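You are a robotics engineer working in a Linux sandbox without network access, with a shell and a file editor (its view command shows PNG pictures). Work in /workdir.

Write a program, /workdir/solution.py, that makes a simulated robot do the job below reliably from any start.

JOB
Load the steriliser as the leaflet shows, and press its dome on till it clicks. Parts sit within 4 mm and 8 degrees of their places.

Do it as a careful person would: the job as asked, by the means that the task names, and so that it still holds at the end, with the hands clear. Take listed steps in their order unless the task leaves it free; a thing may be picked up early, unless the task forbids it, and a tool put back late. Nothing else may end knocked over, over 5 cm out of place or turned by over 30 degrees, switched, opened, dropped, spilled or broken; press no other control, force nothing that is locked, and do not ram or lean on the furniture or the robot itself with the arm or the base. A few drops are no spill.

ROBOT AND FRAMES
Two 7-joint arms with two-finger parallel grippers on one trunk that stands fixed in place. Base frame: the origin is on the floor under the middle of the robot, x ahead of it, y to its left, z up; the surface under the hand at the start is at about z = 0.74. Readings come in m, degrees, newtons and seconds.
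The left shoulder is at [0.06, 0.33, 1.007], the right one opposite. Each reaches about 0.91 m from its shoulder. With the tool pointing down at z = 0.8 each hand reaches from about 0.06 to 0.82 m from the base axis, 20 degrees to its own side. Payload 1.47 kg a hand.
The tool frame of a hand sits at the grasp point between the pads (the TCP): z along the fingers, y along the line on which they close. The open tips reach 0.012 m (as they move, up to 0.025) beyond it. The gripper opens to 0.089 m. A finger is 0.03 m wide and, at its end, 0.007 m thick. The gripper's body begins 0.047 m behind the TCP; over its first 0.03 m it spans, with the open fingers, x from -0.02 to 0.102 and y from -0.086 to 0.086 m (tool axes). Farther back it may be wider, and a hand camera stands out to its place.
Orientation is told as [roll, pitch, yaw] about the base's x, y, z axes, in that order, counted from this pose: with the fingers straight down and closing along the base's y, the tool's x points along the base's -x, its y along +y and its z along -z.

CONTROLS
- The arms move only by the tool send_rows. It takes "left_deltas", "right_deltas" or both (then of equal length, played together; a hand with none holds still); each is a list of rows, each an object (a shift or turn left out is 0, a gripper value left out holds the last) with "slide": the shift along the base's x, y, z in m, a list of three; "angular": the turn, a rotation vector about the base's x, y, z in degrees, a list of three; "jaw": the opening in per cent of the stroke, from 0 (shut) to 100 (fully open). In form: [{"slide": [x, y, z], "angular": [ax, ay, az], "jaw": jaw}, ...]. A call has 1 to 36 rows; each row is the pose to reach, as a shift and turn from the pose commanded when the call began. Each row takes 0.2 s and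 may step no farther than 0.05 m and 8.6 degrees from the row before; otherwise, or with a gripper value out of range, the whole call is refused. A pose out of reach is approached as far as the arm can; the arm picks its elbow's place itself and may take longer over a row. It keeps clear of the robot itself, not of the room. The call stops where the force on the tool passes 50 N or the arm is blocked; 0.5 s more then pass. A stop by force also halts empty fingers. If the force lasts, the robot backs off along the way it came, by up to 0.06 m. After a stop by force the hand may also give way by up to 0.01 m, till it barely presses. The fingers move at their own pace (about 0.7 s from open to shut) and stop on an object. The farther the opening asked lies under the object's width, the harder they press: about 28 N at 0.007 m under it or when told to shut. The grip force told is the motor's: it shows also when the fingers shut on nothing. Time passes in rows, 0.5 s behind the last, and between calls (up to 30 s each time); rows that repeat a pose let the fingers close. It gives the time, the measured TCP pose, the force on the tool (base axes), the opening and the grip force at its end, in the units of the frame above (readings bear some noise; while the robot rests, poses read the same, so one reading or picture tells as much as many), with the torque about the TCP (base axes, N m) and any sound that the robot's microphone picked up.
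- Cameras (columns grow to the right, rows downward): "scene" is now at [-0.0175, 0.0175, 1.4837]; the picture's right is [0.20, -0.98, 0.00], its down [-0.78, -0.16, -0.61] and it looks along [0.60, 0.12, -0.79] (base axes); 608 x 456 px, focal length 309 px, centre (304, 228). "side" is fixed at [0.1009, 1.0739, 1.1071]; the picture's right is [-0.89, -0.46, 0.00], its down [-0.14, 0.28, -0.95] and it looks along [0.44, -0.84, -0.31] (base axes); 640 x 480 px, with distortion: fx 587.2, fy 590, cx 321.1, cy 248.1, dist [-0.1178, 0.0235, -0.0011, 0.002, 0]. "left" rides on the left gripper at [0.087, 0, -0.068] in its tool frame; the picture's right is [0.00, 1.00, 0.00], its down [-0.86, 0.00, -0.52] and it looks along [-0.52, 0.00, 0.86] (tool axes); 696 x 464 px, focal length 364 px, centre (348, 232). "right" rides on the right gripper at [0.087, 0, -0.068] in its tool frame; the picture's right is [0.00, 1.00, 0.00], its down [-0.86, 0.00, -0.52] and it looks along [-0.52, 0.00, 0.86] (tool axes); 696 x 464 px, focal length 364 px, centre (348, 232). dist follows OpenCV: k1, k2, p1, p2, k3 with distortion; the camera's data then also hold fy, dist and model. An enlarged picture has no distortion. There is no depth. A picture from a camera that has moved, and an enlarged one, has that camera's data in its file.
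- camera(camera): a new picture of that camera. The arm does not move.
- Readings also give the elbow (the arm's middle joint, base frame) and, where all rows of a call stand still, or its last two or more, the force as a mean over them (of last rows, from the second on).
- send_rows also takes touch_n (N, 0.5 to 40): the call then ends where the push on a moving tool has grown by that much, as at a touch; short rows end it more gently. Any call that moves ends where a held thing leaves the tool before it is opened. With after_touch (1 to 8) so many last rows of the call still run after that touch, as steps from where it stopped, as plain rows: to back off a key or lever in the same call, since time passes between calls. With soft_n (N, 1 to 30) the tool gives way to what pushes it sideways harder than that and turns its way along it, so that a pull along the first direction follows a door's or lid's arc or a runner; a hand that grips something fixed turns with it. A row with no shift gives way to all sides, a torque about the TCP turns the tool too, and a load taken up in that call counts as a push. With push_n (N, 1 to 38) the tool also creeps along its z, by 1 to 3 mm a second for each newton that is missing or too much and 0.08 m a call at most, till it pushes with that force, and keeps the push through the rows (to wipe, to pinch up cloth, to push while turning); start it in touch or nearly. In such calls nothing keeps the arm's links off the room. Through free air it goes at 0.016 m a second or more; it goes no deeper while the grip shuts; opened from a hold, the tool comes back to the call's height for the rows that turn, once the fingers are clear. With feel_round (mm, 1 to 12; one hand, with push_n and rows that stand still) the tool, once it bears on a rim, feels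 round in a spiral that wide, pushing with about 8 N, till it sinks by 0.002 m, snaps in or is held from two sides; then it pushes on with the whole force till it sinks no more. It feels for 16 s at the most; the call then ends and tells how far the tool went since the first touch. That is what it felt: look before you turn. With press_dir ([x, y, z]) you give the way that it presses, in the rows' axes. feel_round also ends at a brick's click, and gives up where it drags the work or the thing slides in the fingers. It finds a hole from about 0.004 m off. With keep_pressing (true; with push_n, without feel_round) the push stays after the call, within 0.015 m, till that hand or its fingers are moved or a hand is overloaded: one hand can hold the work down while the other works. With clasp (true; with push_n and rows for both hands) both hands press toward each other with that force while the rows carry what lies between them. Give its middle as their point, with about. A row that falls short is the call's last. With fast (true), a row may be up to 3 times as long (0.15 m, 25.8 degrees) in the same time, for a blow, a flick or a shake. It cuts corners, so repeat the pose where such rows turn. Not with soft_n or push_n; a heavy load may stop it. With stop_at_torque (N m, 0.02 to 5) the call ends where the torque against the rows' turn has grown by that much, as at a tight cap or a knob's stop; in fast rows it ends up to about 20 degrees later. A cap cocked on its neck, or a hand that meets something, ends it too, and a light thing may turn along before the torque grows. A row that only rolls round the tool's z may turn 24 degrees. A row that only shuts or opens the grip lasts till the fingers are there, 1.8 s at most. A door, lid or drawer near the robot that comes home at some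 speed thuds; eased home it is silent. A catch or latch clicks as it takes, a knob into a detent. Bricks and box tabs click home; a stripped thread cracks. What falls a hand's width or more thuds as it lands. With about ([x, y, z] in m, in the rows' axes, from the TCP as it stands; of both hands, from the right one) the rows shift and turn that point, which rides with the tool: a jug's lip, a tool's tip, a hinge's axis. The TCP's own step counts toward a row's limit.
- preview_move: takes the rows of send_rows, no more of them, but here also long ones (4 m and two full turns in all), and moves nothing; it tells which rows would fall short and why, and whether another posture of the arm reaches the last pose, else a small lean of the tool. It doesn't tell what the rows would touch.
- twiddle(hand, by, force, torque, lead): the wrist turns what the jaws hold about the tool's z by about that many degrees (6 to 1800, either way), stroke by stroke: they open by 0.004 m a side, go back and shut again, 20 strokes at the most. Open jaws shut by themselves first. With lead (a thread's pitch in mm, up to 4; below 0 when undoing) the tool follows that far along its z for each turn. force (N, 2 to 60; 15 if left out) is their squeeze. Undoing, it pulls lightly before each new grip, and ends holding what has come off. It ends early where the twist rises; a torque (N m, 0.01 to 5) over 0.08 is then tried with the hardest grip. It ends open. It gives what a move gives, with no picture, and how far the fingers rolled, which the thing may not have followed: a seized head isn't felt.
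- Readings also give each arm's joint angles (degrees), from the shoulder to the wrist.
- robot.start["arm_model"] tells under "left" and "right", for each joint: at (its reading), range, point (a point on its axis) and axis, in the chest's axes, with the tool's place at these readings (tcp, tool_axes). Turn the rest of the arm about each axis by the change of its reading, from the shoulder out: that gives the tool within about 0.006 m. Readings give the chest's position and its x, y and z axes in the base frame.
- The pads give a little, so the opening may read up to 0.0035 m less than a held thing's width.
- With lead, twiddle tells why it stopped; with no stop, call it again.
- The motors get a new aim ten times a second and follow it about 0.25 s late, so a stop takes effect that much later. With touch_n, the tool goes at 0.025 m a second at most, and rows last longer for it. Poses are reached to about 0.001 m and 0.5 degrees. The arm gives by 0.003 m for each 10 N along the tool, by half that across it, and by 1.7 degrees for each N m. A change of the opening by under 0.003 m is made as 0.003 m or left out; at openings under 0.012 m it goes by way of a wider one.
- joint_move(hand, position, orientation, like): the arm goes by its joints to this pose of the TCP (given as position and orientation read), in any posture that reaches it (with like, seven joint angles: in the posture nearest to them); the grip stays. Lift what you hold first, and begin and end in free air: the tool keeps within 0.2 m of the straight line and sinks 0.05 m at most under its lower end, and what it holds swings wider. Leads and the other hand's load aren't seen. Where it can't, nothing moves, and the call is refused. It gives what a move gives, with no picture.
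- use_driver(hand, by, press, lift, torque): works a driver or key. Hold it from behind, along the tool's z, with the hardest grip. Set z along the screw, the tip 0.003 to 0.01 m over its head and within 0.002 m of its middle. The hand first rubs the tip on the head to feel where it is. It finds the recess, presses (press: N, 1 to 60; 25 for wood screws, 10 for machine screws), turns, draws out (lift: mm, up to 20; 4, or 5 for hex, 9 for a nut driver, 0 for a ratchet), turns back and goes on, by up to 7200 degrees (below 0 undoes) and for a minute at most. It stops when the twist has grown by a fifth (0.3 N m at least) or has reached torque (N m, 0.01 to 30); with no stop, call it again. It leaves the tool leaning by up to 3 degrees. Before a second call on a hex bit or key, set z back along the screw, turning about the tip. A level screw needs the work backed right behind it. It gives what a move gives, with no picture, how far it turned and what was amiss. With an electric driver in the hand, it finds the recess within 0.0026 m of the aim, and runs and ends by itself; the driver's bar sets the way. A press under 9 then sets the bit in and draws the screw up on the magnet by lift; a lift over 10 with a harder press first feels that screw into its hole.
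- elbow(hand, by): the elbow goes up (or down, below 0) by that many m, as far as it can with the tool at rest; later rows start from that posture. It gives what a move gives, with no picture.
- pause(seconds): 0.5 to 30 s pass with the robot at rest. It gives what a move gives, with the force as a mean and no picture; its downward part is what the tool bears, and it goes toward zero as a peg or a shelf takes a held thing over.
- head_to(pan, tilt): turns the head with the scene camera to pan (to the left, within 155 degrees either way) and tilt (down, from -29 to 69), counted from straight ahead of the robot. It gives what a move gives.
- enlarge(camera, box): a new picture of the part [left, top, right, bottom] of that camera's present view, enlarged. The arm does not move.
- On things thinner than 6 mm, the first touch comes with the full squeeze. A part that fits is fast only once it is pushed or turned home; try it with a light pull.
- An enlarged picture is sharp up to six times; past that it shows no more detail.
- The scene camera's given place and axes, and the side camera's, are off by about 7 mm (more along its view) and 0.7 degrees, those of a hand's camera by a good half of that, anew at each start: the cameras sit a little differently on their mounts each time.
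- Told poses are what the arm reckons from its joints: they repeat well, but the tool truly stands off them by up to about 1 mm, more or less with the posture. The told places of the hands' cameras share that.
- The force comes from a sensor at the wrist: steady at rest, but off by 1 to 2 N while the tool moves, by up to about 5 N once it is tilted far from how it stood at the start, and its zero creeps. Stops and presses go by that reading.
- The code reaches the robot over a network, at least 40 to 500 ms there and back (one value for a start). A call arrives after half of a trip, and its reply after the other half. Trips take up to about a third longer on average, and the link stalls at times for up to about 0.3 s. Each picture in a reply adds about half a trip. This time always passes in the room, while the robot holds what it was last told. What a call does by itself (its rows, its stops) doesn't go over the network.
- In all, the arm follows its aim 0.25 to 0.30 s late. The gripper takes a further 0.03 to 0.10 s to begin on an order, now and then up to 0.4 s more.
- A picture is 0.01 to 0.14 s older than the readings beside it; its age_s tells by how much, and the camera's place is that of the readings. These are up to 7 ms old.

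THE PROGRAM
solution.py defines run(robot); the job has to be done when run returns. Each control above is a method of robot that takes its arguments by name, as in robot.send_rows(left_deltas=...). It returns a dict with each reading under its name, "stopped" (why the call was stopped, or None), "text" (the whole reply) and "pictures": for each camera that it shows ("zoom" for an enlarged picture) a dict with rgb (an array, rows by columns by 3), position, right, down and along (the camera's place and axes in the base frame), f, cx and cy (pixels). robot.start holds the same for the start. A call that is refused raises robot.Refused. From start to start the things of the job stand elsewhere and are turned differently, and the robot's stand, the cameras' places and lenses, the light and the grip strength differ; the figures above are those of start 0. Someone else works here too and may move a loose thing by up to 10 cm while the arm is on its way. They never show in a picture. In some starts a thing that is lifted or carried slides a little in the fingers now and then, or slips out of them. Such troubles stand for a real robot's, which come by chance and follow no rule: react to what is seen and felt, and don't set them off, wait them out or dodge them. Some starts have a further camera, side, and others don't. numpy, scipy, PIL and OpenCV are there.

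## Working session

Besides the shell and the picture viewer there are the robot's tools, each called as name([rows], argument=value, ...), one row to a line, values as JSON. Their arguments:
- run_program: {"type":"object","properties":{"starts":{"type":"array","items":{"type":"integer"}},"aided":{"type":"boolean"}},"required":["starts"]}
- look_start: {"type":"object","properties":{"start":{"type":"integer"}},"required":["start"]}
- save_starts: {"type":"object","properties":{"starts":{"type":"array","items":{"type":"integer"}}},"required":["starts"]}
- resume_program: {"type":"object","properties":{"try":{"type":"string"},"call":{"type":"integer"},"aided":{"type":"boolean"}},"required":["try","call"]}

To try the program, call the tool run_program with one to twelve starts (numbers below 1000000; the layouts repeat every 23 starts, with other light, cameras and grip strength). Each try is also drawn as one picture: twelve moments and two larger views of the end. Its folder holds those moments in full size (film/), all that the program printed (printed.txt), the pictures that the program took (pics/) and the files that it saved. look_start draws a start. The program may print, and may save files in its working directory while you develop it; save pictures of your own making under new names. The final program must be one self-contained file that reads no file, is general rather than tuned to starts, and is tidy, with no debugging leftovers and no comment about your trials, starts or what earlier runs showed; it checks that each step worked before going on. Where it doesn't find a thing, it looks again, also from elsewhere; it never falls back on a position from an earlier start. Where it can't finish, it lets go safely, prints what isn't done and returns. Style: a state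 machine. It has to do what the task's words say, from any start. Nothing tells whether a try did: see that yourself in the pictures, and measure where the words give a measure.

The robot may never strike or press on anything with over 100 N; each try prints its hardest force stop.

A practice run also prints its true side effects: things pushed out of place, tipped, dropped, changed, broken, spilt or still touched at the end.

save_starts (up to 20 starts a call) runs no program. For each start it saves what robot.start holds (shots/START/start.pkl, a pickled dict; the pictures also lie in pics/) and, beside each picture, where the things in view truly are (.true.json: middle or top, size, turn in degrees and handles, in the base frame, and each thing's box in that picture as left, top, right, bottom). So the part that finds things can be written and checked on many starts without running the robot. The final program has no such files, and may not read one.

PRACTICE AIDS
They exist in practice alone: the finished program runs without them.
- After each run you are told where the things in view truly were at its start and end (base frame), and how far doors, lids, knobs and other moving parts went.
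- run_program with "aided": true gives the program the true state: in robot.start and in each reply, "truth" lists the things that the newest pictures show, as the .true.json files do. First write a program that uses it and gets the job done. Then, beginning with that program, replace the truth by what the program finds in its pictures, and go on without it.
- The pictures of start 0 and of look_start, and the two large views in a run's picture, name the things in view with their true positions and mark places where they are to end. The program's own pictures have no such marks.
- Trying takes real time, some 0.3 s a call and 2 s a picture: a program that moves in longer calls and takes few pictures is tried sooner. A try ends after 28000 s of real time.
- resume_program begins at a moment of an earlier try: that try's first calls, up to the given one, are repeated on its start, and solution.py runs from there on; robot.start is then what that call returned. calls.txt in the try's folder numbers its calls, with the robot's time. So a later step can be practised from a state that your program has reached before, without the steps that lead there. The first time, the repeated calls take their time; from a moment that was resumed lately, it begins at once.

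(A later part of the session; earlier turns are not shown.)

```bash
cd /workdir && cat src/60_job.py
```

```text
# ---------------------------------------------------------------- the job

class State(Enum):
    SURVEY = auto()
    SEARCH = auto()
    CALIBRATE = auto()
    PLAN = auto()
    APPROACH = auto()
    GRASP = auto()
    CARRY = auto()
    SET_DOWN = auto()
    CHECK = auto()
    INSPECT = auto()
    PRESS = auto()
    RECOVER = auto()
    UNBLOCK = auto()
    SET_ASIDE = auto()
    PUT_BACK = auto()
    FINISH = auto()


# Where each hand's camera looks first: x, y and the side (degrees) it looks from.
FIRST_LOOKS = {"right": [(0.58, -0.15, 100), (0.7, -0.17, 10), (0.56, -0.15, -80)],
               "left": [(0.58, 0.38, -100), (0.6, 0.38, -10), (0.6, 0.42, 80)]}
FURTHER_LOOKS = [(0.5, 0.5), (0.5, -0.15), (0.5, 0.2), (0.78, 0), (0.76, 0.45), (0.6, -0.45)]
# What to do after the first, second, ... mishap with a part that is still in hand.
RESORTS = [State.CARRY] * 2 + [State.SET_ASIDE] * 2 + [State.PUT_BACK] * 2 + [State.FINISH]
MOST_STEPS, MOST_MISHAPS, MOST_BLOCKAGES, MOST_PRESSES = 300, 20, 10, 3


class Job:
    def __init__(self, robot):
        self.arms = self.left, self.right = Arm(robot, "left"), Arm(robot, "right")
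        self.arm, self.scene = self.right, Scene()
        self.move, self.first_views, self.shunned = None, [], []
        self.searches = self.blockages = self.presses = 0
        self.step, self.in_doubt, self.clicked = None, True, False
        self.unconfirmed = np.zeros(3)

    def run(self):
        state, mishaps = State.SURVEY, 0
        for steps in range(2 * MOST_STEPS):
            if state is State.FINISH or state is State.PLAN and (steps > MOST_STEPS or mishaps > MOST_MISHAPS):
                break
            try:
                state = getattr(self, state.name.lower())()
            except Interrupted as reason:
                print(f"{state.name.lower()} interrupted: {reason}")
                state, mishaps = State.RECOVER if mishaps < 2 * MOST_MISHAPS else State.FINISH, mishaps + 1
        self.finish()

    # Helpers.

    def other(self, arm):
        return self.right if arm is self.left else self.left

    def park(self, arm, terrain):
        if np.linalg.norm(arm.tool.p - arm.parking.p) > 0.02:
            self.arm = arm
            arm.travel(arm.parking, terrain)

    def take_turn(self, arm, terrain):
        """Only one arm is over the table at a time."""
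        self.park(self.other(arm), terrain)
        self.arm = arm

    def look_round(self, target, sides, distance, terrain, arm=None):
        """Pictures of the target from these sides (degrees from straight beyond it), by the nearer arm if none is given."""
        arm = arm or min(self.arms, key=lambda arm: np.linalg.norm(target - arm.shoulder))
        self.take_turn(arm, terrain)
        views = []
        for side in sorted(sides, reverse=bool(arm.joints[6] < 0)):
            if pose := viewpoint(arm, terrain, target, bearing(target - arm.shoulder) + side * DEGREE, distance):
                arm.travel(pose, terrain)
                arm.set_jaw(STROKE)
                views.append(arm.look())
        return views

    def planner(self, part):
        return Planner(self.arms, part, self.scene.things + self.scene.lost, self.shunned)

    def move_toward(self, seat, planners):
        """The best move of one of the parts to the seat, or else one to a better place on the table."""
        move = best_of(planner.best_move(seat) for planner in planners)
        for planner in planners:
            if not move or move.merit < Planner.GOOD:
                to_beat = -np.inf if not move else move.merit + 3 * (not move.rest)
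                move = planner.relay(self.scene.free_spots(planner.part, planner.without), seat, to_beat) or move
        return move

    def move_away(self, neighbour, part):
        planner = self.planner(neighbour)
        spots = self.scene.free_spots(neighbour, planner.without, away_from=part)
        return best_of(planner.best_move(goal, rest) for goal, rest in planner.rests(spots))

    def measure_held(self, view):
        """Finds how the part lies in the fingers, and gives it as seen: it can slide and swing only between the pads."""
        move = self.move
        if not move.arm.holds(move.grip):
            raise Interrupted("the part has left the fingers")
        squash = np.eye(3)
        if move.grip.soft:
            across, flattening = move.held.R[1], 1 - move.arm.width / move.grip.width
            bulge = np.cross(across, UP)
            squash = np.eye(3) - flattening * (np.outer(across, across) - 0.15 * np.outer(bulge, bulge))
        kind, roll = (held_dome_kind, 1) if move.part.kind is dome_kind else (move.part.kind, 0.2)
        expected, closing, fits = view.tool * move.held, view.tool.R[:, 1], []
        sideways = unit(np.cross(closing, UP))
        axes = np.column_stack([sideways, closing, np.cross(sideways, closing)])
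        for angle, slide in product((0, -14, 14, -28, 28), (0, -9, 9)):
            start = expected.turned(angle * DEGREE * closing, expected.apply(move.grip.middle)).moved(slide * MM * UP)
            part = Thing(kind, start, squash)
            guess = Guess(start, (0.5, 0.5, 3), (roll, 4, 0.2), axes, move.grip.middle)
            share = adjust({part: guess}, [view], WIDE[1:])[part]
            fits.append((share - 0.25 * bool(angle or slide), part.pose))
            if fits[0][0] > kind.least_share:
                break
        share, pose = max(fits, key=lambda fit: fit[0])
        if share > 0.8 * kind.least_share:
            move.held = view.tool.inverse() * pose
        return Thing(kind, view.tool * move.held)

    def placing_pose(self, planner, goal):
        move = self.move
        merits, tools = planner.places(move.arm, move.grip, move.held.inverse()[None], goal, HOVER)
        return merits[0], tools[0]

    def next_resort(self, at_least=0):
        """Counts a mishap with the part in hand, and tells what to try next."""
        self.move.mishaps = max(self.move.mishaps + 1, at_least)
        return RESORTS[min(self.move.mishaps, len(RESORTS)) - 1]

    def let_go(self, opening):
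        move = self.move
        move.part.pose, move.held = move.arm.tool * move.held, None
        move.arm.set_jaw(opening)
        move.arm.glide(move.arm.tool.moved(HOVER * UP), step=0.015)

    # The states.

    def survey(self):
        """Looks over the table from high up and finds the things."""
        scene, unknown = self.scene, Terrain([], floor=1.01)
        views = [arm.look() for arm in self.arms]
        for arm in (self.arm, self.other(self.arm)):
            self.take_turn(arm, unknown)
            for x, y, side in sorted(FIRST_LOOKS[arm.side], key=lambda look: look[2] * np.sign(arm.joints[6])):
                arm.travel(viewpoint(arm, unknown, np.array([x, y, TABLE]), side * DEGREE, 0.46), unknown)
                views.append(arm.look())
        scene.first_sight(views)
        self.first_views = views
        return State.SEARCH

    def search(self):
        """Looks for what is missing: where it was last, then over the rest of the table."""
        scene = self.scene
        targets = [thing.middle for thing in scene.lost[:1]] * 2 + [np.array([x, y, TABLE]) for x, y in FURTHER_LOOKS]
        if not scene.missing():
            self.searches = 0
        elif self.searches < len(targets):
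            sides, distance = ((-60, 50, 130), 0.42) if self.searches else ((-110, 0, 110), 0.33)
            self.searches += 1
            views = self.look_round(targets[self.searches - 1], sides, distance, scene.terrain(TABLE + 0.16))
            scene.review(views)
            scene.find_missing(views)
            return State.SEARCH
        if not scene.things:
            return State.FINISH
        return State.CALIBRATE if scene.table is None else State.PLAN

    def calibrate(self):
        """Takes close pictures with each hand, which settle how its camera is mounted."""
        scene, views = self.scene, self.first_views
        terrain = scene.terrain()
        for arm, kinds in ((self.left, [rack_kind]), (self.right, [collar_kind, teat_kind])):
            if middles := [thing.middle for thing in scene.things if thing.kind in kinds]:
                target = min(middles, key=lambda middle: np.linalg.norm(middle - arm.shoulder))
                views = views + self.look_round(target, (-90, 90), 0.22, terrain, arm)
        scene.calibrate(scene.things, views)
        for thing in scene.things:
            if thing.kind not in FIXTURES:
                measure(thing, views, NEAR, scene.besides(thing))
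        scene.note_table()
        return State.PLAN

    def plan(self):
        """Chooses the next move of the first step that is still open."""
        scene = self.scene
        kind = next(iter(scene.undone()), None)
        if self.in_doubt or self.step and kind is not self.step:
            return State.INSPECT
        if kind is None:
            return State.FINISH if self.clicked or self.presses >= MOST_PRESSES else State.PRESS
        planners = [self.planner(part) for part in scene.to_move(kind)]
        move = next(filter(None, (self.move_toward(seat, planners) for seat in scene.empty_seats(kind))), None)
        if not move or move.merit < Planner.GOOD:
            move = best_of([move] + [planner.fish_out() for planner in planners if scene.lies_in_base(planner.part)])
        self.move = move or self.move
        return State.APPROACH if move else State.UNBLOCK

    def unblock(self):
        """No part of this step can be moved: looks at them again, and then shifts a neighbour or fishes one out."""
        scene = self.scene
        parts = scene.to_move(scene.undone()[0])
        self.blockages += 1
        if self.blockages > MOST_BLOCKAGES or not parts:
            return State.FINISH
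        if self.blockages % 2 == 0:
            shifts = (self.move_away(neighbour, part) for part, neighbour in scene.loose_neighbours(parts))
            if move := next(filter(None, shifts), None) or best_of(self.planner(part).fish_out() for part in parts):
                self.move = move
                return State.APPROACH
        for part in parts:
            scene.lose(part)
        return State.SEARCH

    def approach(self):
        """Goes over the part and looks whether it and its neighbours are where they were."""
        move, scene = self.move, self.scene
        arm, part = move.arm, move.part
        terrain = scene.terrain()
        self.take_turn(arm, terrain)
        arm.travel(move.pick, terrain, over=HOVER)
        arm.set_jaw(max(move.opening, 0.06))
        before, view = Thing(part.kind, part.pose), arm.look()
        if not scene.confirm(part, [view]) and np.linalg.norm(part.middle - self.unconfirmed) > 4 * MM:
            self.unconfirmed = part.middle
            scene.lose(part)
        if not scene.review([view], but=part) or part in scene.lost:
            return State.SEARCH
        if np.linalg.norm(part.middle - before.middle) > 3 * MM:
            return State.PLAN
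        move.pick = move.pick.turned(swing(before.pose.axis, part.pose.axis), before.middle).moved(part.middle - before.middle)
        return State.GRASP

    def grasp(self):
        move = self.move
        arm, grip = move.arm, move.grip
        self.shunned.append(move.pick)
        arm.set_jaw(move.opening)
        arm.settle(move.pick.moved(HOVER * UP))
        if arm.glide(move.pick, step=0.005, touch=5):
            raise Interrupted("the fingers met something on the way down")
        arm.settle(move.pick)
        arm.squeeze(grip)
        if not arm.holds(grip):
            raise Interrupted("the fingers did not close on the part")
        self.shunned.pop()
        move.held = arm.tool.inverse() * move.part.pose
        move.held = move.held.moved([0, -move.held.apply(grip.middle)[1], 0])
        arm.glide(arm.tool.moved(0.05 * UP), step=0.015)
        return State.CARRY if move.goal else State.SET_ASIDE

    def carry(self):
        """Brings the part over its goal, and measures it there against what it is to go on."""
        move, scene = self.move, self.scene
        arm, part = move.arm, move.part
        planner = self.planner(part)
        self.measure_held(arm.look())
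        merit, place = self.placing_pose(planner, move.goal)
        if not np.isfinite(merit):
            return self.next_resort(at_least=3)
        goal = place * move.held
        rise = 0.02 - planner.without.gap(goal.apply(part.kind.shape.skin))
        arm.travel(place, planner.without, max(rise, 0.04), move.load)
        view = arm.look()
        seen = self.measure_held(view)
        part.pose = seen.pose
        # The rack, when held, hides what it goes on.
        if not move.rest and part.kind is not rack_kind:
            holder = scene.holder(part.kind)
            before = holder.pose
            if scene.confirm(holder, [view], NEAR, [seen if thing is part else thing for thing in scene.besides(holder)]):
                goal = holder.pose * before.inverse() * goal
        move.goal = goal
        return State.SET_DOWN

    def set_down(self):
        move = self.move
        arm, part = move.arm, move.part
        place = move.goal * move.held.inverse()
        arm.settle(place.moved((arm.tool.p[2] - place.p[2]) * UP))
        early = (20 if move.rest else part.kind.lead) * MM
        if arm.glide(place.moved(early * UP), step=0.004, touch=8 if move.grip.soft else 5):
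            raise Interrupted("the part met something on the way down")
        arm.glide(place.moved(-(2 if move.rest else 1) * MM * UP), step=0.001, touch=3)
        self.step = part.kind
        self.let_go(move.grip.width + Planner.RELEASE)
        part.pose = move.rest or move.goal
        return State.CHECK

    def check(self):
        """Looks whether the part stayed where it was let go."""
        arm, part, scene = self.move.arm, self.move.part, self.scene
        arm.set_jaw(STROKE)
        if part.kind in PLACES:
            view = arm.look()
            if not self.move.rest:
                scene.confirm(scene.holder(part.kind), [view], NEAR)
            if not scene.confirm(part, [view]):
                scene.lose(part)
        return State.SEARCH

    def inspect(self):
        """Looks at the steriliser from three sides, before the first step and after each."""
        scene = self.scene
        for base in scene.all_of(base_kind):
            closed = dome_kind not in scene.undone()
            target = base.pose.apply((0.12 if closed else 0.04) * UP)
            views = self.look_round(target, (-110, 0, 110), 0.27, scene.terrain())
            scene.inspect(views)
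            if self.clicked and dome_kind not in scene.undone():
                scene.look_through_dome(views)
                return State.FINISH
        self.step, self.in_doubt = None, False
        return State.SEARCH

    def press(self):
        """Presses straight down on the dome's knob with shut fingers, harder step by step, till it clicks."""
        scene = self.scene
        self.presses += 1
        terrain, top = scene.terrain(), scene.all_of(dome_kind)[0].pose.apply(DOME.height * UP)
        azimuth, lean = grid(np.arange(0, 360, 15) * DEGREE, np.arange(0, 41, 5) * DEGREE, [0]).T[:2]
        R = attitude(azimuth, 0.0, lean)
        edge = np.column_stack([-PAD_HALF * np.minimum(lean / (5 * DEGREE), 1), 0 * lean, fingertip(0.0) + 0 * lean])
        tools = Pose(top - dot(R, edge[:, None]), R)
        strains = np.array([arm.postures(tools, 0.05)[1] + lean / (10 * DEGREE) for arm in self.arms])
        side, best = np.unravel_index(np.argmin(strains), strains.shape)
        arm, touch = self.arms[side], tools[best]
        self.take_turn(arm, terrain)
        arm.set_jaw(0.0)
        arm.travel(touch, terrain, over=0.025)
        arm.settle(touch.moved(0.025 * UP))
        clicks, unloaded = arm.clicks, arm.force
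        if not arm.glide(touch.moved(-0.012 * UP), step=0.002, touch=3):
            scene.lose(scene.all_of(dome_kind)[0])
            raise Interrupted("the dome's knob is not there")
        for _ in range(30):
            push = arm.force - unloaded
            if arm.clicks > clicks or push[2] > 45:
                break
            giving_way = np.clip(0.15 * push[:2], -1, 1)
            arm.glide(arm.tool.moved(MM * np.append(giving_way, -2)), step=0.001)
        self.clicked, self.in_doubt = arm.clicks > clicks, True
        arm.glide(touch.moved(0.05 * UP))
        return State.PLAN

    def recover(self):
        """After a mishap: tries again with a part that is still held, else lets go, backs off and looks anew."""
        arm, move, scene = self.arm, self.move, self.scene
        if move and move.held:
            arm.wait()
            if arm.holds(move.grip):
                state = self.next_resort()
                arm.glide(arm.tool.moved(0.04 * UP))
                return state
            last = arm.tool * move.held
            move.part.pose, move.held = Pose.flat(*last.p[:2], TABLE, bearing(last.R[:, 0])), None
        if move and arm is move.arm and arm.width < move.opening:
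            arm.set_jaw(move.opening)
        arm.glide(arm.tool.moved(0.06 * UP))
        if move and move.part in scene.things and not scene.is_seated(move.part):
            scene.lose(move.part)
        self.searches = 0
        return State.SEARCH if self.first_views else State.SURVEY

    def set_aside(self):
        """Finds a place on the table for a part that cannot go to its goal as it is held."""
        move = self.move
        planner = self.planner(move.part)
        rests = list(planner.rests(self.scene.free_spots(move.part, planner.without)))
        merits = [self.placing_pose(planner, goal)[0] - 0.1 * rest.tilt for goal, rest in rests]
        self.in_doubt = True
        if not np.isfinite(merits).any():
            return State.PUT_BACK
        move.goal, move.rest = rests[np.argmax(merits)]
        return State.CARRY

    def put_back(self):
        """Lets the part go where it was taken, to be looked at anew."""
        move = self.move
        move.arm.travel(move.pick, self.planner(move.part).without, HOVER, move.load)
        move.arm.glide(move.pick, step=0.004, touch=3)
        self.let_go(move.opening)
        self.shunned.append(move.pick)
        self.scene.lose(move.part)
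        return State.SEARCH

    def finish(self):
        """Lets go of what is still held, takes the hands clear and tells what is not done."""
        move = self.move
        try:
            if move and move.held:
                move.arm.glide(move.arm.tool.moved((TABLE - move.arm.tool.p[2]) * UP), step=0.005, touch=4)
                self.let_go(move.opening)
            for arm in (self.arm, self.other(self.arm)):
                self.park(arm, self.scene.terrain())
        except Interrupted as reason:
            print(f"the hands could not be taken clear: {reason}")
        undone = [f"{kind.name} not in place" for kind in self.scene.undone()] + ["dome not clicked home"] * (not self.clicked)
        print("Not done: " + ", ".join(undone) if undone else "Done: the steriliser is loaded and its dome has clicked.")


def run(robot):
    Job(robot).run()
```

```bash
cd /workdir && cat src/50_plan.py src/55_scene.py
```

```text
# ---------------------------------------------------------------- planning

HOVER = 0.075


@cache
def grasps_of(kind, grip):
    """The tool poses, in the part's frame, that close on the grip and touch the part nowhere else, and their merits."""
    lean, side, depth = grid(np.arange(-180, 180, 10) * DEGREE, np.arange(-12, 13, 3) * MM,
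                             np.array([-2, 0.5, 2.5, 4, 6, 8, 11, 15, 20, 26]) * MM).T
    R, tip = attitude(0.0, 0.0, lean), fingertip(grip.width)
    spots = np.column_stack([side, np.zeros_like(side), tip - depth])
    tools = Pose(grip.middle - dot(R, spots[:, None]), R)
    line = tools.inverse().apply(MM * grid([0], [0], np.linspace(grip.low, grip.high, 16)))
    inside = np.min([PAD_HALF - np.abs(line[..., 0]), tip - line[..., 2], line[..., 2] - tip + PAD_LENGTH], axis=0)
    hold = np.clip((inside - MM) / (4 * MM), 0, 1).mean(axis=1) * (grip.high - grip.low)
    tools, merits = tools[hold > 3], -20 / hold[hold > 3] - (side[hold > 3] / (18 * MM)) ** 2
    pad = finger_blocks(grip.width)[0].surface(2.5 * MM) + [0, 2 * MM, 0]
    points = np.concatenate([pad, gripper_points(grip.width + 4 * MM, grip.width)])
    margins = np.where(points[:, 2] < -0.046, 4 * MM, 1.3 * MM)
    bodies = Thing(kind, Pose.flat(0, 0, 0)).bodies()
    free = np.array([all(np.all(shape.distance(pose.local(tool.apply(points))) > margins) for shape, pose in bodies)
                     for tool in tools])
    return tools[free], merits[free]


def pinches_of(part):
    """Tool poses whose pads close on some upper piece of the part as it lies, with their widths and merits."""
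    R = attitude(*(DEGREE * grid(np.arange(0, 360, 12), [-18, 0, 18], [-18, 0, 18, 36]).T))
    x, y, z = np.moveaxis((part.pose.apply(part.kind.shape.surface(2 * MM)) - part.middle) @ R, -1, 0)
    rows, found = np.arange(len(R)), []
    for side, depth in product(np.arange(-20, 21, 4) * MM, np.array([7, 10, 14, 18, 23]) * MM):
        tip = z.min(axis=1) + depth
        inside = np.minimum(PAD_HALF - np.abs(x - side), tip[:, None] - z)
        (first, last), (low, high) = ([np.argmin(np.where(inside > margin, sign * y, 1), axis=1) for sign in (1, -1)]
                                      for margin in (-MM, 3 * MM))
        width = y[rows, last] - y[rows, first]
        # The part would be squeezed out if a pad's edge bore on a slope, and spun if the pads did not oppose each other.
        slope = np.maximum(y[rows, low] - y[rows, first], y[rows, last] - y[rows, high]) / (4 * MM)
        skew = np.hypot(x[rows, low] - x[rows, high], z[rows, low] - z[rows, high]) / (width + 5 * MM)
        good = (inside.max(axis=1) > 5 * MM) & (slope < 0.8) & (skew < 0.9) & (width > 2 * MM) & (width < 0.06)
        spots = np.column_stack([np.full(len(R), side), y[rows, first] + width / 2, tip - fingertip(width)])
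        merits = -(slope / 0.35) ** 2 - (skew / 0.35) ** 2 - 30 * MM / np.maximum(inside.max(axis=1), MM)
        found.append((part.middle + dot(R, spots[:, None])[good], R[good], width[good], merits[good]))
    places, R, widths, merits = map(np.concatenate, zip(*found))
    return Pose(places, R), widths, merits


def spun(pose, grasps):
    """The tool poses for each grasp (given in the frame of that pose) and each turn about the pose's axis."""
    spins = Pose(np.zeros((24, 3)), about_z(np.arange(24) * 15 * DEGREE))
    return (Pose.along(pose.p, pose.axis) * spins)[None] * grasps[:, None]


def tightness(room):
    return np.where(room < 1, np.inf, 16 / np.maximum(room, 1))


def stances(arm, tools, points, terrain, lift, shunned=()):
    """The best of each row of tool poses, and its merit. The arm must be able to raise the tool by the lift from there."""
    merits, joints = arm.poise(tools), np.zeros(tools.p.shape[:2] + (7,))
    for failed in shunned:
        alike = (np.linalg.norm(tools.p - failed.p, axis=-1) < 0.03) & (dot(tools.R, failed.R).sum(axis=-1) > 2.8)
        merits[alike] -= 5

    def open_ones():
        indices = np.argwhere(np.isfinite(merits))
        return [tuple(chunk.T) for chunk in np.array_split(indices, len(indices) // 500 + 1) if len(chunk)]

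    rough = np.zeros_like(merits)
    for subset in (points[:60:3], points[::7]):
        for which in open_ones():
            rough[which] = tightness(terrain.clearance(tools[which].apply(subset)))
        merits[np.isinf(rough)] = -np.inf
    for which in open_ones():
        joints[which], strain = arm.postures(tools[which], lift)
        merits[which] -= strain
    merits[np.argsort(np.argsort(rough - merits, axis=1), axis=1) >= 6] = -np.inf
    for which in open_ones():
        merits[which] -= tightness(terrain.clearance(arm.body(joints[which], points, tools[which])))
    best = (np.arange(len(merits)), merits.argmax(axis=1))
    return merits[best], tools[best]


def viewpoint(arm, terrain, target, side, distance):
    """A tool pose from which the hand's camera sees the target, as near as may be from that side and distance."""
    azimuth, lean, farther = grid(np.arange(0, 360, 10) * DEGREE, np.arange(-20, 41, 10) * DEGREE, [1, 1.15, 1.35, 1.7]).T
    R = attitude(azimuth, 0.0, lean)
    tools = Pose(target - R @ CAMERA_SPOT - (distance * farther)[:, None] * (R @ CAMERA_VIEW), R)
    joints, strain = arm.postures(tools)
    merits = arm.poise(tools) - strain - (wrap(azimuth - side) / (20 * DEGREE)) ** 2 - 12 * (farther - 1)
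    merits[terrain.gap(arm.body(joints, gripper_points(STROKE, STROKE), tools)) < 0.025] = -np.inf
    return tools[np.argmax(merits)] if np.isfinite(merits.max()) else None


@dataclass
class Move:
    """One arm takes a part with the tool at the pick pose and lets it go at the goal: its seat, or a rest on the table."""
    merit: float
    arm: Arm
    part: Thing
    grip: Grip
    opening: float
    pick: Pose
    goal: Pose = None
    rest: Pose = None
    held: Pose = None
    mishaps: int = 0

    @property
    def load(self):
        """Points on the held part, in tool axes."""
        return self.held.apply(self.part.kind.shape.surface(0.01))


def best_of(moves):
    return max((move for move in moves if move and np.isfinite(move.merit)), key=lambda move: move.merit, default=None)


class Planner:
    """Weighs the ways of moving one part among the other things."""
    RELEASE = 7 * MM
    LIFT = HOVER + 0.015
    GOOD = -19

    def __init__(self, arms, part, things, shunned=()):
        self.arms, self.part, self.things, self.shunned, self.picks = arms, part, things, shunned, {}
        self.without = Terrain([thing for thing in things if thing is not part])

    @cached_property
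    def with_part(self):
        return Terrain(self.things)

    @cached_property
    def holds(self):
        """The arms and grips that can take the part now; a spare grip only if no other can."""
        for grips in (self.part.kind.grips, self.part.kind.spare_grips):
            holds = [hold for hold in product(self.arms, grips) if any(np.isfinite(pick[0]) for pick in self.picks_of(*hold))]
            if holds:
                return holds
        return []

    def picks_of(self, arm, grip):
        """For each grasp: the merit, tool pose and opening of the best way to take the part."""
        if (arm, grip) not in self.picks:
            grasps, holds = grasps_of(self.part.kind, grip)
            widest = 2 * self.part.kind.shape.radius
            openings = [grip.width + 13 * MM, grip.width + 8 * MM]
            if self.part.pose.tilt > 20 and grip.width < widest < 0.05:
                openings.append(widest + 11 * MM)
            ways = [stances(arm, spun(self.part.pose, grasps), gripper_points(opening, grip.width), self.with_part, self.LIFT,
                            self.shunned) for opening in openings]
            # The pads would close on another thing that stands between them.
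            pads = np.concatenate([block.surface(4 * MM) for block in finger_blocks(grip.width)[:2]])
            for merits, tools in ways:
                merits[self.without.gap(tools.apply(pads), margin=2) < 0] -= 6
            best = np.argmax([merits for merits, _ in ways], axis=0)
            self.picks[arm, grip] = [(ways[k][0][i] + holds[i], ways[k][1][i], openings[k]) for i, k in enumerate(best)]
        return self.picks[arm, grip]

    def places(self, arm, grip, grasps, goal, lift=LIFT):
        return stances(arm, spun(goal, grasps), gripper_points(grip.width + self.RELEASE, grip.width), self.without, lift)

    def best_move(self, goal, rest=None):
        moves = []
        for arm, grip in self.holds:
            picks = self.picks_of(arm, grip)
            merits = np.array([pick[0] for pick in picks])
            usable = np.nonzero(np.isfinite(merits))[0]
            merits = merits[usable] + self.places(arm, grip, grasps_of(self.part.kind, grip)[0][usable], goal)[0]
            _, tool, opening = picks[usable[np.argmax(merits)]]
            moves.append(Move(merits.max(), arm, self.part, grip, opening, tool, goal, rest))
        return best_of(moves)

    def rests(self, spots):
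        """Ways to put the part on the table: the pose in which it is let go and that in which it settles."""
        shape = self.part.kind.shape
        for spot, (tilt, settled) in product(spots, self.part.kind.rests):
            axes = directions([tilt], 8)
            for axis, final in zip(axes, np.resize(directions([settled], 8), axes.shape)):
                yield shape.resting(spot, axis), shape.resting(spot, final)

    def relay(self, spots, seat, to_beat):
        """A move to a rest on the table from which the part goes to its seat better, or else the most upright rest."""
        endings = []
        for arm, grip in product(self.arms, self.part.kind.grips):
            grasps, holds = grasps_of(self.part.kind, grip)
            merits = holds + self.places(arm, grip, grasps, seat)[0]
            if np.isfinite(merits).any():
                endings.append((arm, grip, grasps[np.isfinite(merits)], merits[np.isfinite(merits)]))
        best = None
        for goal, rest in self.rests(spots if endings else []):
            move = self.best_move(goal, rest)
            if not move or move.merit <= to_beat:
                continue
            onward = max(-100 - rest.tilt + move.merit,
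                         *(np.max(merits + self.places(arm, grip, grasps, rest)[0]) for arm, grip, grasps, merits in endings))
            if min(move.merit, onward) > to_beat:
                to_beat = min(move.merit, onward)
                best = replace(move, merit=to_beat)
            if to_beat > self.GOOD + 3:
                break
        return best

    def fish_out(self):
        """A move that pinches a small part anyhow; where it is laid down is settled once it is held."""
        if self.part.kind not in PLACES:
            return None
        tools, widths, holds = pinches_of(self.part)
        sizes, moves = np.ceil(widths / (3 * MM)) * 3 * MM, []
        for arm, size in product(self.arms, np.unique(sizes)):
            opening = size + 7 * MM
            merits, picks = stances(arm, tools[sizes == size][:, None], gripper_points(opening, size), self.with_part, self.LIFT,
                                    self.shunned)
            merits += holds[sizes == size] - 10
            pick = picks[np.argmax(merits)]
            moves.append(Move(merits.max(), arm, self.part, Pinch(size + 2 * MM, self.part.pose.local(pick.p)), opening, pick))
        return best_of(moves)
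# ---------------------------------------------------------------- what is where

FIXTURES = [board_kind, leaflet_kind]
KINDS = STEPS + [base_kind] + FIXTURES
ELBOW_ROOM = 0.09


class Scene:
    """The things whose places are known, and those that have gone from where they were."""

    def __init__(self):
        self.habits = make_habits()
        self.things, self.lost = [], []
        self.table = None

    def all_of(self, kind):
        return [thing for thing in self.things if thing.kind is kind]

    def besides(self, thing):
        return [other for other in self.things if other is not thing]

    def missing(self):
        return [kind for kind in KINDS for _ in range(kind.count - len(self.all_of(kind)))]

    def terrain(self, floor=TABLE):
        return Terrain(self.things + self.lost, floor)

    def lose(self, thing):
        self.things.remove(thing)
        self.lost.append(thing)

    def holder(self, kind):
        """What the things of this kind go on."""
        return next(iter(self.all_of(rack_kind if kind in PLACES else base_kind)), None)

    def seats(self, kind):
        """Where the things of this kind belong, the farthest first."""
        holder = self.holder(kind)
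        if not holder or kind not in STEPS:
            return []
        if kind not in PLACES:
            return [holder.pose.moved((RACK_LEDGE if kind is rack_kind else DOME_LEDGE) * UP)]
        peg, height = PLACES[kind]
        seats = [holder.pose * Pose.flat(*spot[:2], height * MM) for spot, at in zip(STATION_SPOTS, STATIONS) if at is peg]
        return sorted(seats, key=lambda seat: -seat.p[0])

    @staticmethod
    def sits_at(thing, seat):
        off, askew = (thing.middle - seat.apply(thing.kind.shape.middle)) / MM, angle_between(thing.pose.axis, seat.axis)
        # The pegs centre the parts, and the base's ledges the rack and the dome; what has missed them stands high or askew.
        if thing.kind in PLACES:
            return np.linalg.norm(off[:2]) < 5.5 and abs(off[2]) < 4.5 and askew < 7
        return np.linalg.norm(off[:2]) < 8 and abs(off[2]) < 4 and askew < 2.5

    def is_seated(self, thing):
        return any(self.sits_at(thing, seat) for seat in self.seats(thing.kind))

    def empty_seats(self, kind):
        return [seat for seat in self.seats(kind) if not any(self.sits_at(thing, seat) for thing in self.all_of(kind))]

    def undone(self):
        """The steps of the leaflet that are still open, in their order."""
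        return [kind for kind in STEPS if sum(map(self.is_seated, self.all_of(kind))) < kind.count]

    def lies_in_base(self, thing):
        return any(np.linalg.norm((thing.middle - base.middle)[:2]) < BASE.radius for base in self.all_of(base_kind))

    def to_move(self, kind):
        """The things of this kind that are not in place; if any has fallen into the steriliser, only those."""
        loose = [thing for thing in self.all_of(kind) if not self.is_seated(thing)]
        return list(filter(self.lies_in_base, loose)) or loose

    def bears_teat(self, thing):
        return thing.kind is collar_kind and any(
            np.linalg.norm(teat.pose.p - thing.pose.apply(COLLAR.height * UP)) < 6 * MM for teat in self.all_of(teat_kind))

    def riders(self, thing):
        """What goes along when this thing is shifted."""
        kinds = {rack_kind: list(PLACES), base_kind: STEPS}.get(thing.kind, [])
        if not any(map(self.is_seated, self.all_of(rack_kind))) and thing.kind is base_kind:
            return []
        return [part for part in self.things if part.kind in kinds and self.is_seated(part)]

    def shift(self, thing, pose):
        """Notes a new pose of the thing, and so of what rides on it."""
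        for part in self.riders(thing):
            part.pose = pose * thing.pose.inverse() * part.pose
        thing.pose = pose

    def refit(self, thing, views, reaches=WIDE, others=None):
        """The pose of a thing that is about where it was and lies as it did; None if the pictures do not bear that out."""
        trials, turns = thing.lookalikes(), (0.3, 0.3, 5) if thing.pose.tilt < 1.5 else (2, 2, 8)
        guesses = {trial: Guess(trial.pose, (8, 8, 1), turns) for trial in trials}
        shares = adjust(guesses, views, reaches, others or self.besides(thing))
        return trials[0].pose if shares[trials[0]] >= max(thing.kind.least_share, 0.85 * max(shares.values())) else None

    def confirm(self, thing, views, reaches=WIDE, others=None):
        """Updates the pose of a thing. Tells whether the pictures bear it out."""
        if pose := self.refit(thing, views, reaches, others):
            self.shift(thing, pose)
        return pose is not None

    def well_seen(self, thing, views):
        """The pictures that would show a good part of the thing from near by."""
        def shows(view):
            return np.linalg.norm(view.camera.p - thing.middle) < 0.4 and visible_edges(thing, view, self.besides(thing))[3] > 0.5
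        return [] if thing.kind in FIXTURES else [view for view in views if shows(view)]

    def review(self, views, but=None):
        """Loses each loose thing that the pictures show to have gone. Tells whether all is as it was."""
        unchanged = True
        for thing in [thing for thing in self.besides(but) if not self.is_seated(thing) and not self.riders(thing)]:
            if good := self.well_seen(thing, views):
                pose = self.refit(thing, good)
                if not pose or np.linalg.norm((pose.p - thing.pose.p)[:2]) > 7 * MM:
                    self.lose(thing)
                    unchanged = False
        return unchanged

    def inspect(self, views):
        """Measures afresh the dome if it is on, else the base and all that is seated in it."""
        seated = sorted(filter(self.is_seated, self.things), key=lambda thing: STEPS.index(thing.kind))
        if [thing.kind for thing in seated] == [rack_kind]:
            orient_rack(seated[0], views)
        for thing in seated[-1:] if dome_kind not in self.undone() else self.all_of(base_kind) + seated:
            if thing.kind not in PLACES or len(self.well_seen(thing, views)) >= 2 and not self.bears_teat(thing):
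                if trial := identify(thing, views, self.besides(thing), doubt=1.3):
                    self.shift(thing, trial.pose)
                else:
                    self.lose(thing)

    def look_through_dome(self, views):
        """Loses each teat or soother that is no longer seen in its place; the other parts cannot leave their pegs."""
        for kind, colour in ((teat_kind, AMBER), (soother_kind, PINK)):
            for part in self.all_of(kind):
                if not any(shows_through(part, colour, view) for view in views):
                    self.lose(part)

    def find_missing(self, views):
        """Searches the pictures for all that is missing: where it was, where it belongs, then everywhere."""
        for ghost in self.lost:
            for pose in [ghost.pose] + self.empty_seats(ghost.kind) * (ghost.kind in PLACES):
                trial = Thing(ghost.kind, pose)
                if ghost.kind in self.missing() and len(self.well_seen(trial, views)) >= 2:
                    self.admit(trial, views)
        for kinds in ([rack_kind, base_kind], [dome_kind, *PLACES], [board_kind], [leaflet_kind]):
            wanted = [kind for kind in self.missing() if kind in kinds]
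            supports = [TABLE + height * MM for height in ((0, 12, 25, 45) if self.lost else (0, 12))]
            for thing in Search(self.habits, views, self.things).find(wanted, supports if dome_kind in kinds else [TABLE]):
                if thing.kind is rack_kind:
                    orient_rack(thing, views)
                self.admit(thing, views)
        self.lost = [thing for thing in self.lost if thing.kind in self.missing()]

    def admit(self, thing, views):
        """Takes a thing as found if its shape fits the pictures and it is none of the known ones."""
        thing = thing if thing.kind in FIXTURES else identify(thing, views, self.things)
        if thing and all(np.linalg.norm(thing.middle - other.middle) > 0.015 for other in self.all_of(thing.kind)):
            self.things.append(thing)

    def first_sight(self, views):
        """Finds the plainest things, from them roughly how the cameras sit, and then all things."""
        search = Search(self.habits, views)
        rough = search.find([rack_kind, base_kind], [TABLE]) + search.find([dome_kind] + 3 * [collar_kind, teat_kind], [TABLE])
        self.calibrate(rough, views, roughly=True)
        self.find_missing(views)

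    @staticmethod
    def calibrate(things, views, roughly=False):
        """Finds how the cameras sit on their mounts, from things that stand on the table."""
        upright = [thing for thing in things if thing.kind not in (soother_kind, bottle_kind, *FIXTURES)
                   and thing.pose.tilt < 37 and abs(thing.middle[2] - thing.kind.shape.middle[2] - TABLE) < 0.02]
        guesses = {thing: Guess(stood_up(thing, on_table=True), (15, 15, 0.5), (0.1, 0.1, 15)) for thing in upright}
        mounts = list(dict.fromkeys(view.mount for view in views))
        if roughly:
            adjust(guesses, views, (12,) + WIDE, unsure=mounts, by_holes=False)
        else:
            adjust(guesses, views, WIDE[1:], unsure=mounts + views)

    def note_table(self):
        """The table reaches at least as far as the things on it."""
        spots = np.array([thing.middle[:2] for thing in self.things], np.float32)
        rims = [thing.pose.apply(0.08 * directions([90], 12))[:, :2] for thing in self.things
                if thing.kind in (base_kind, rack_kind, dome_kind)]
        self.table = cv2.convexHull(np.concatenate([spots, *rims]).astype(np.float32))

    def loose_neighbours(self, parts):
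        """Pairs of a part and a thing beside it that could be shifted, the closest first."""
        loose = [thing for thing in self.things if thing.kind.grips and not self.is_seated(thing)]
        pairs = [(part, thing) for part in parts for thing in loose
                 if thing is not part and self.lies_in_base(thing) == self.lies_in_base(part)]
        gaps = [np.linalg.norm((thing.middle - part.middle)[:2]) - thing.kind.shape.radius for part, thing in pairs]
        return [pairs[k] for k in np.argsort(gaps) if gaps[k] < ELBOW_ROOM]

    def free_spots(self, part, terrain, away_from=None):
        """Places on the table with room for the part, those that suit both arms and are roomiest first."""
        spots = grid(np.arange(0.36, 0.85, 0.01), np.arange(-0.4, 0.6, 0.01), [TABLE])
        inside = np.array([cv2.pointPolygonTest(self.table, (float(x), float(y)), True) for x, y, _ in spots])
        room = terrain.room_at(spots) - part.kind.shape.radius
        merits = np.minimum(room, 0.08) + np.minimum(inside, 0.08) - 0.2 * np.linalg.norm(spots[:, :2] - [0.52, 0.1], axis=1)
        merits[(room < 0.012) | (inside < 0.025)] = -np.inf
        if away_from:
            merits[np.linalg.norm(spots - away_from.middle, axis=1) < part.kind.shape.radius + ELBOW_ROOM + 0.02] = -np.inf
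        chosen = []
        while np.isfinite(merits.max()) and len(chosen) < 8:
            chosen.append(spots[np.argmax(merits)])
            merits[np.linalg.norm(spots - chosen[-1], axis=1) < 0.07] = -np.inf
        return chosen
```

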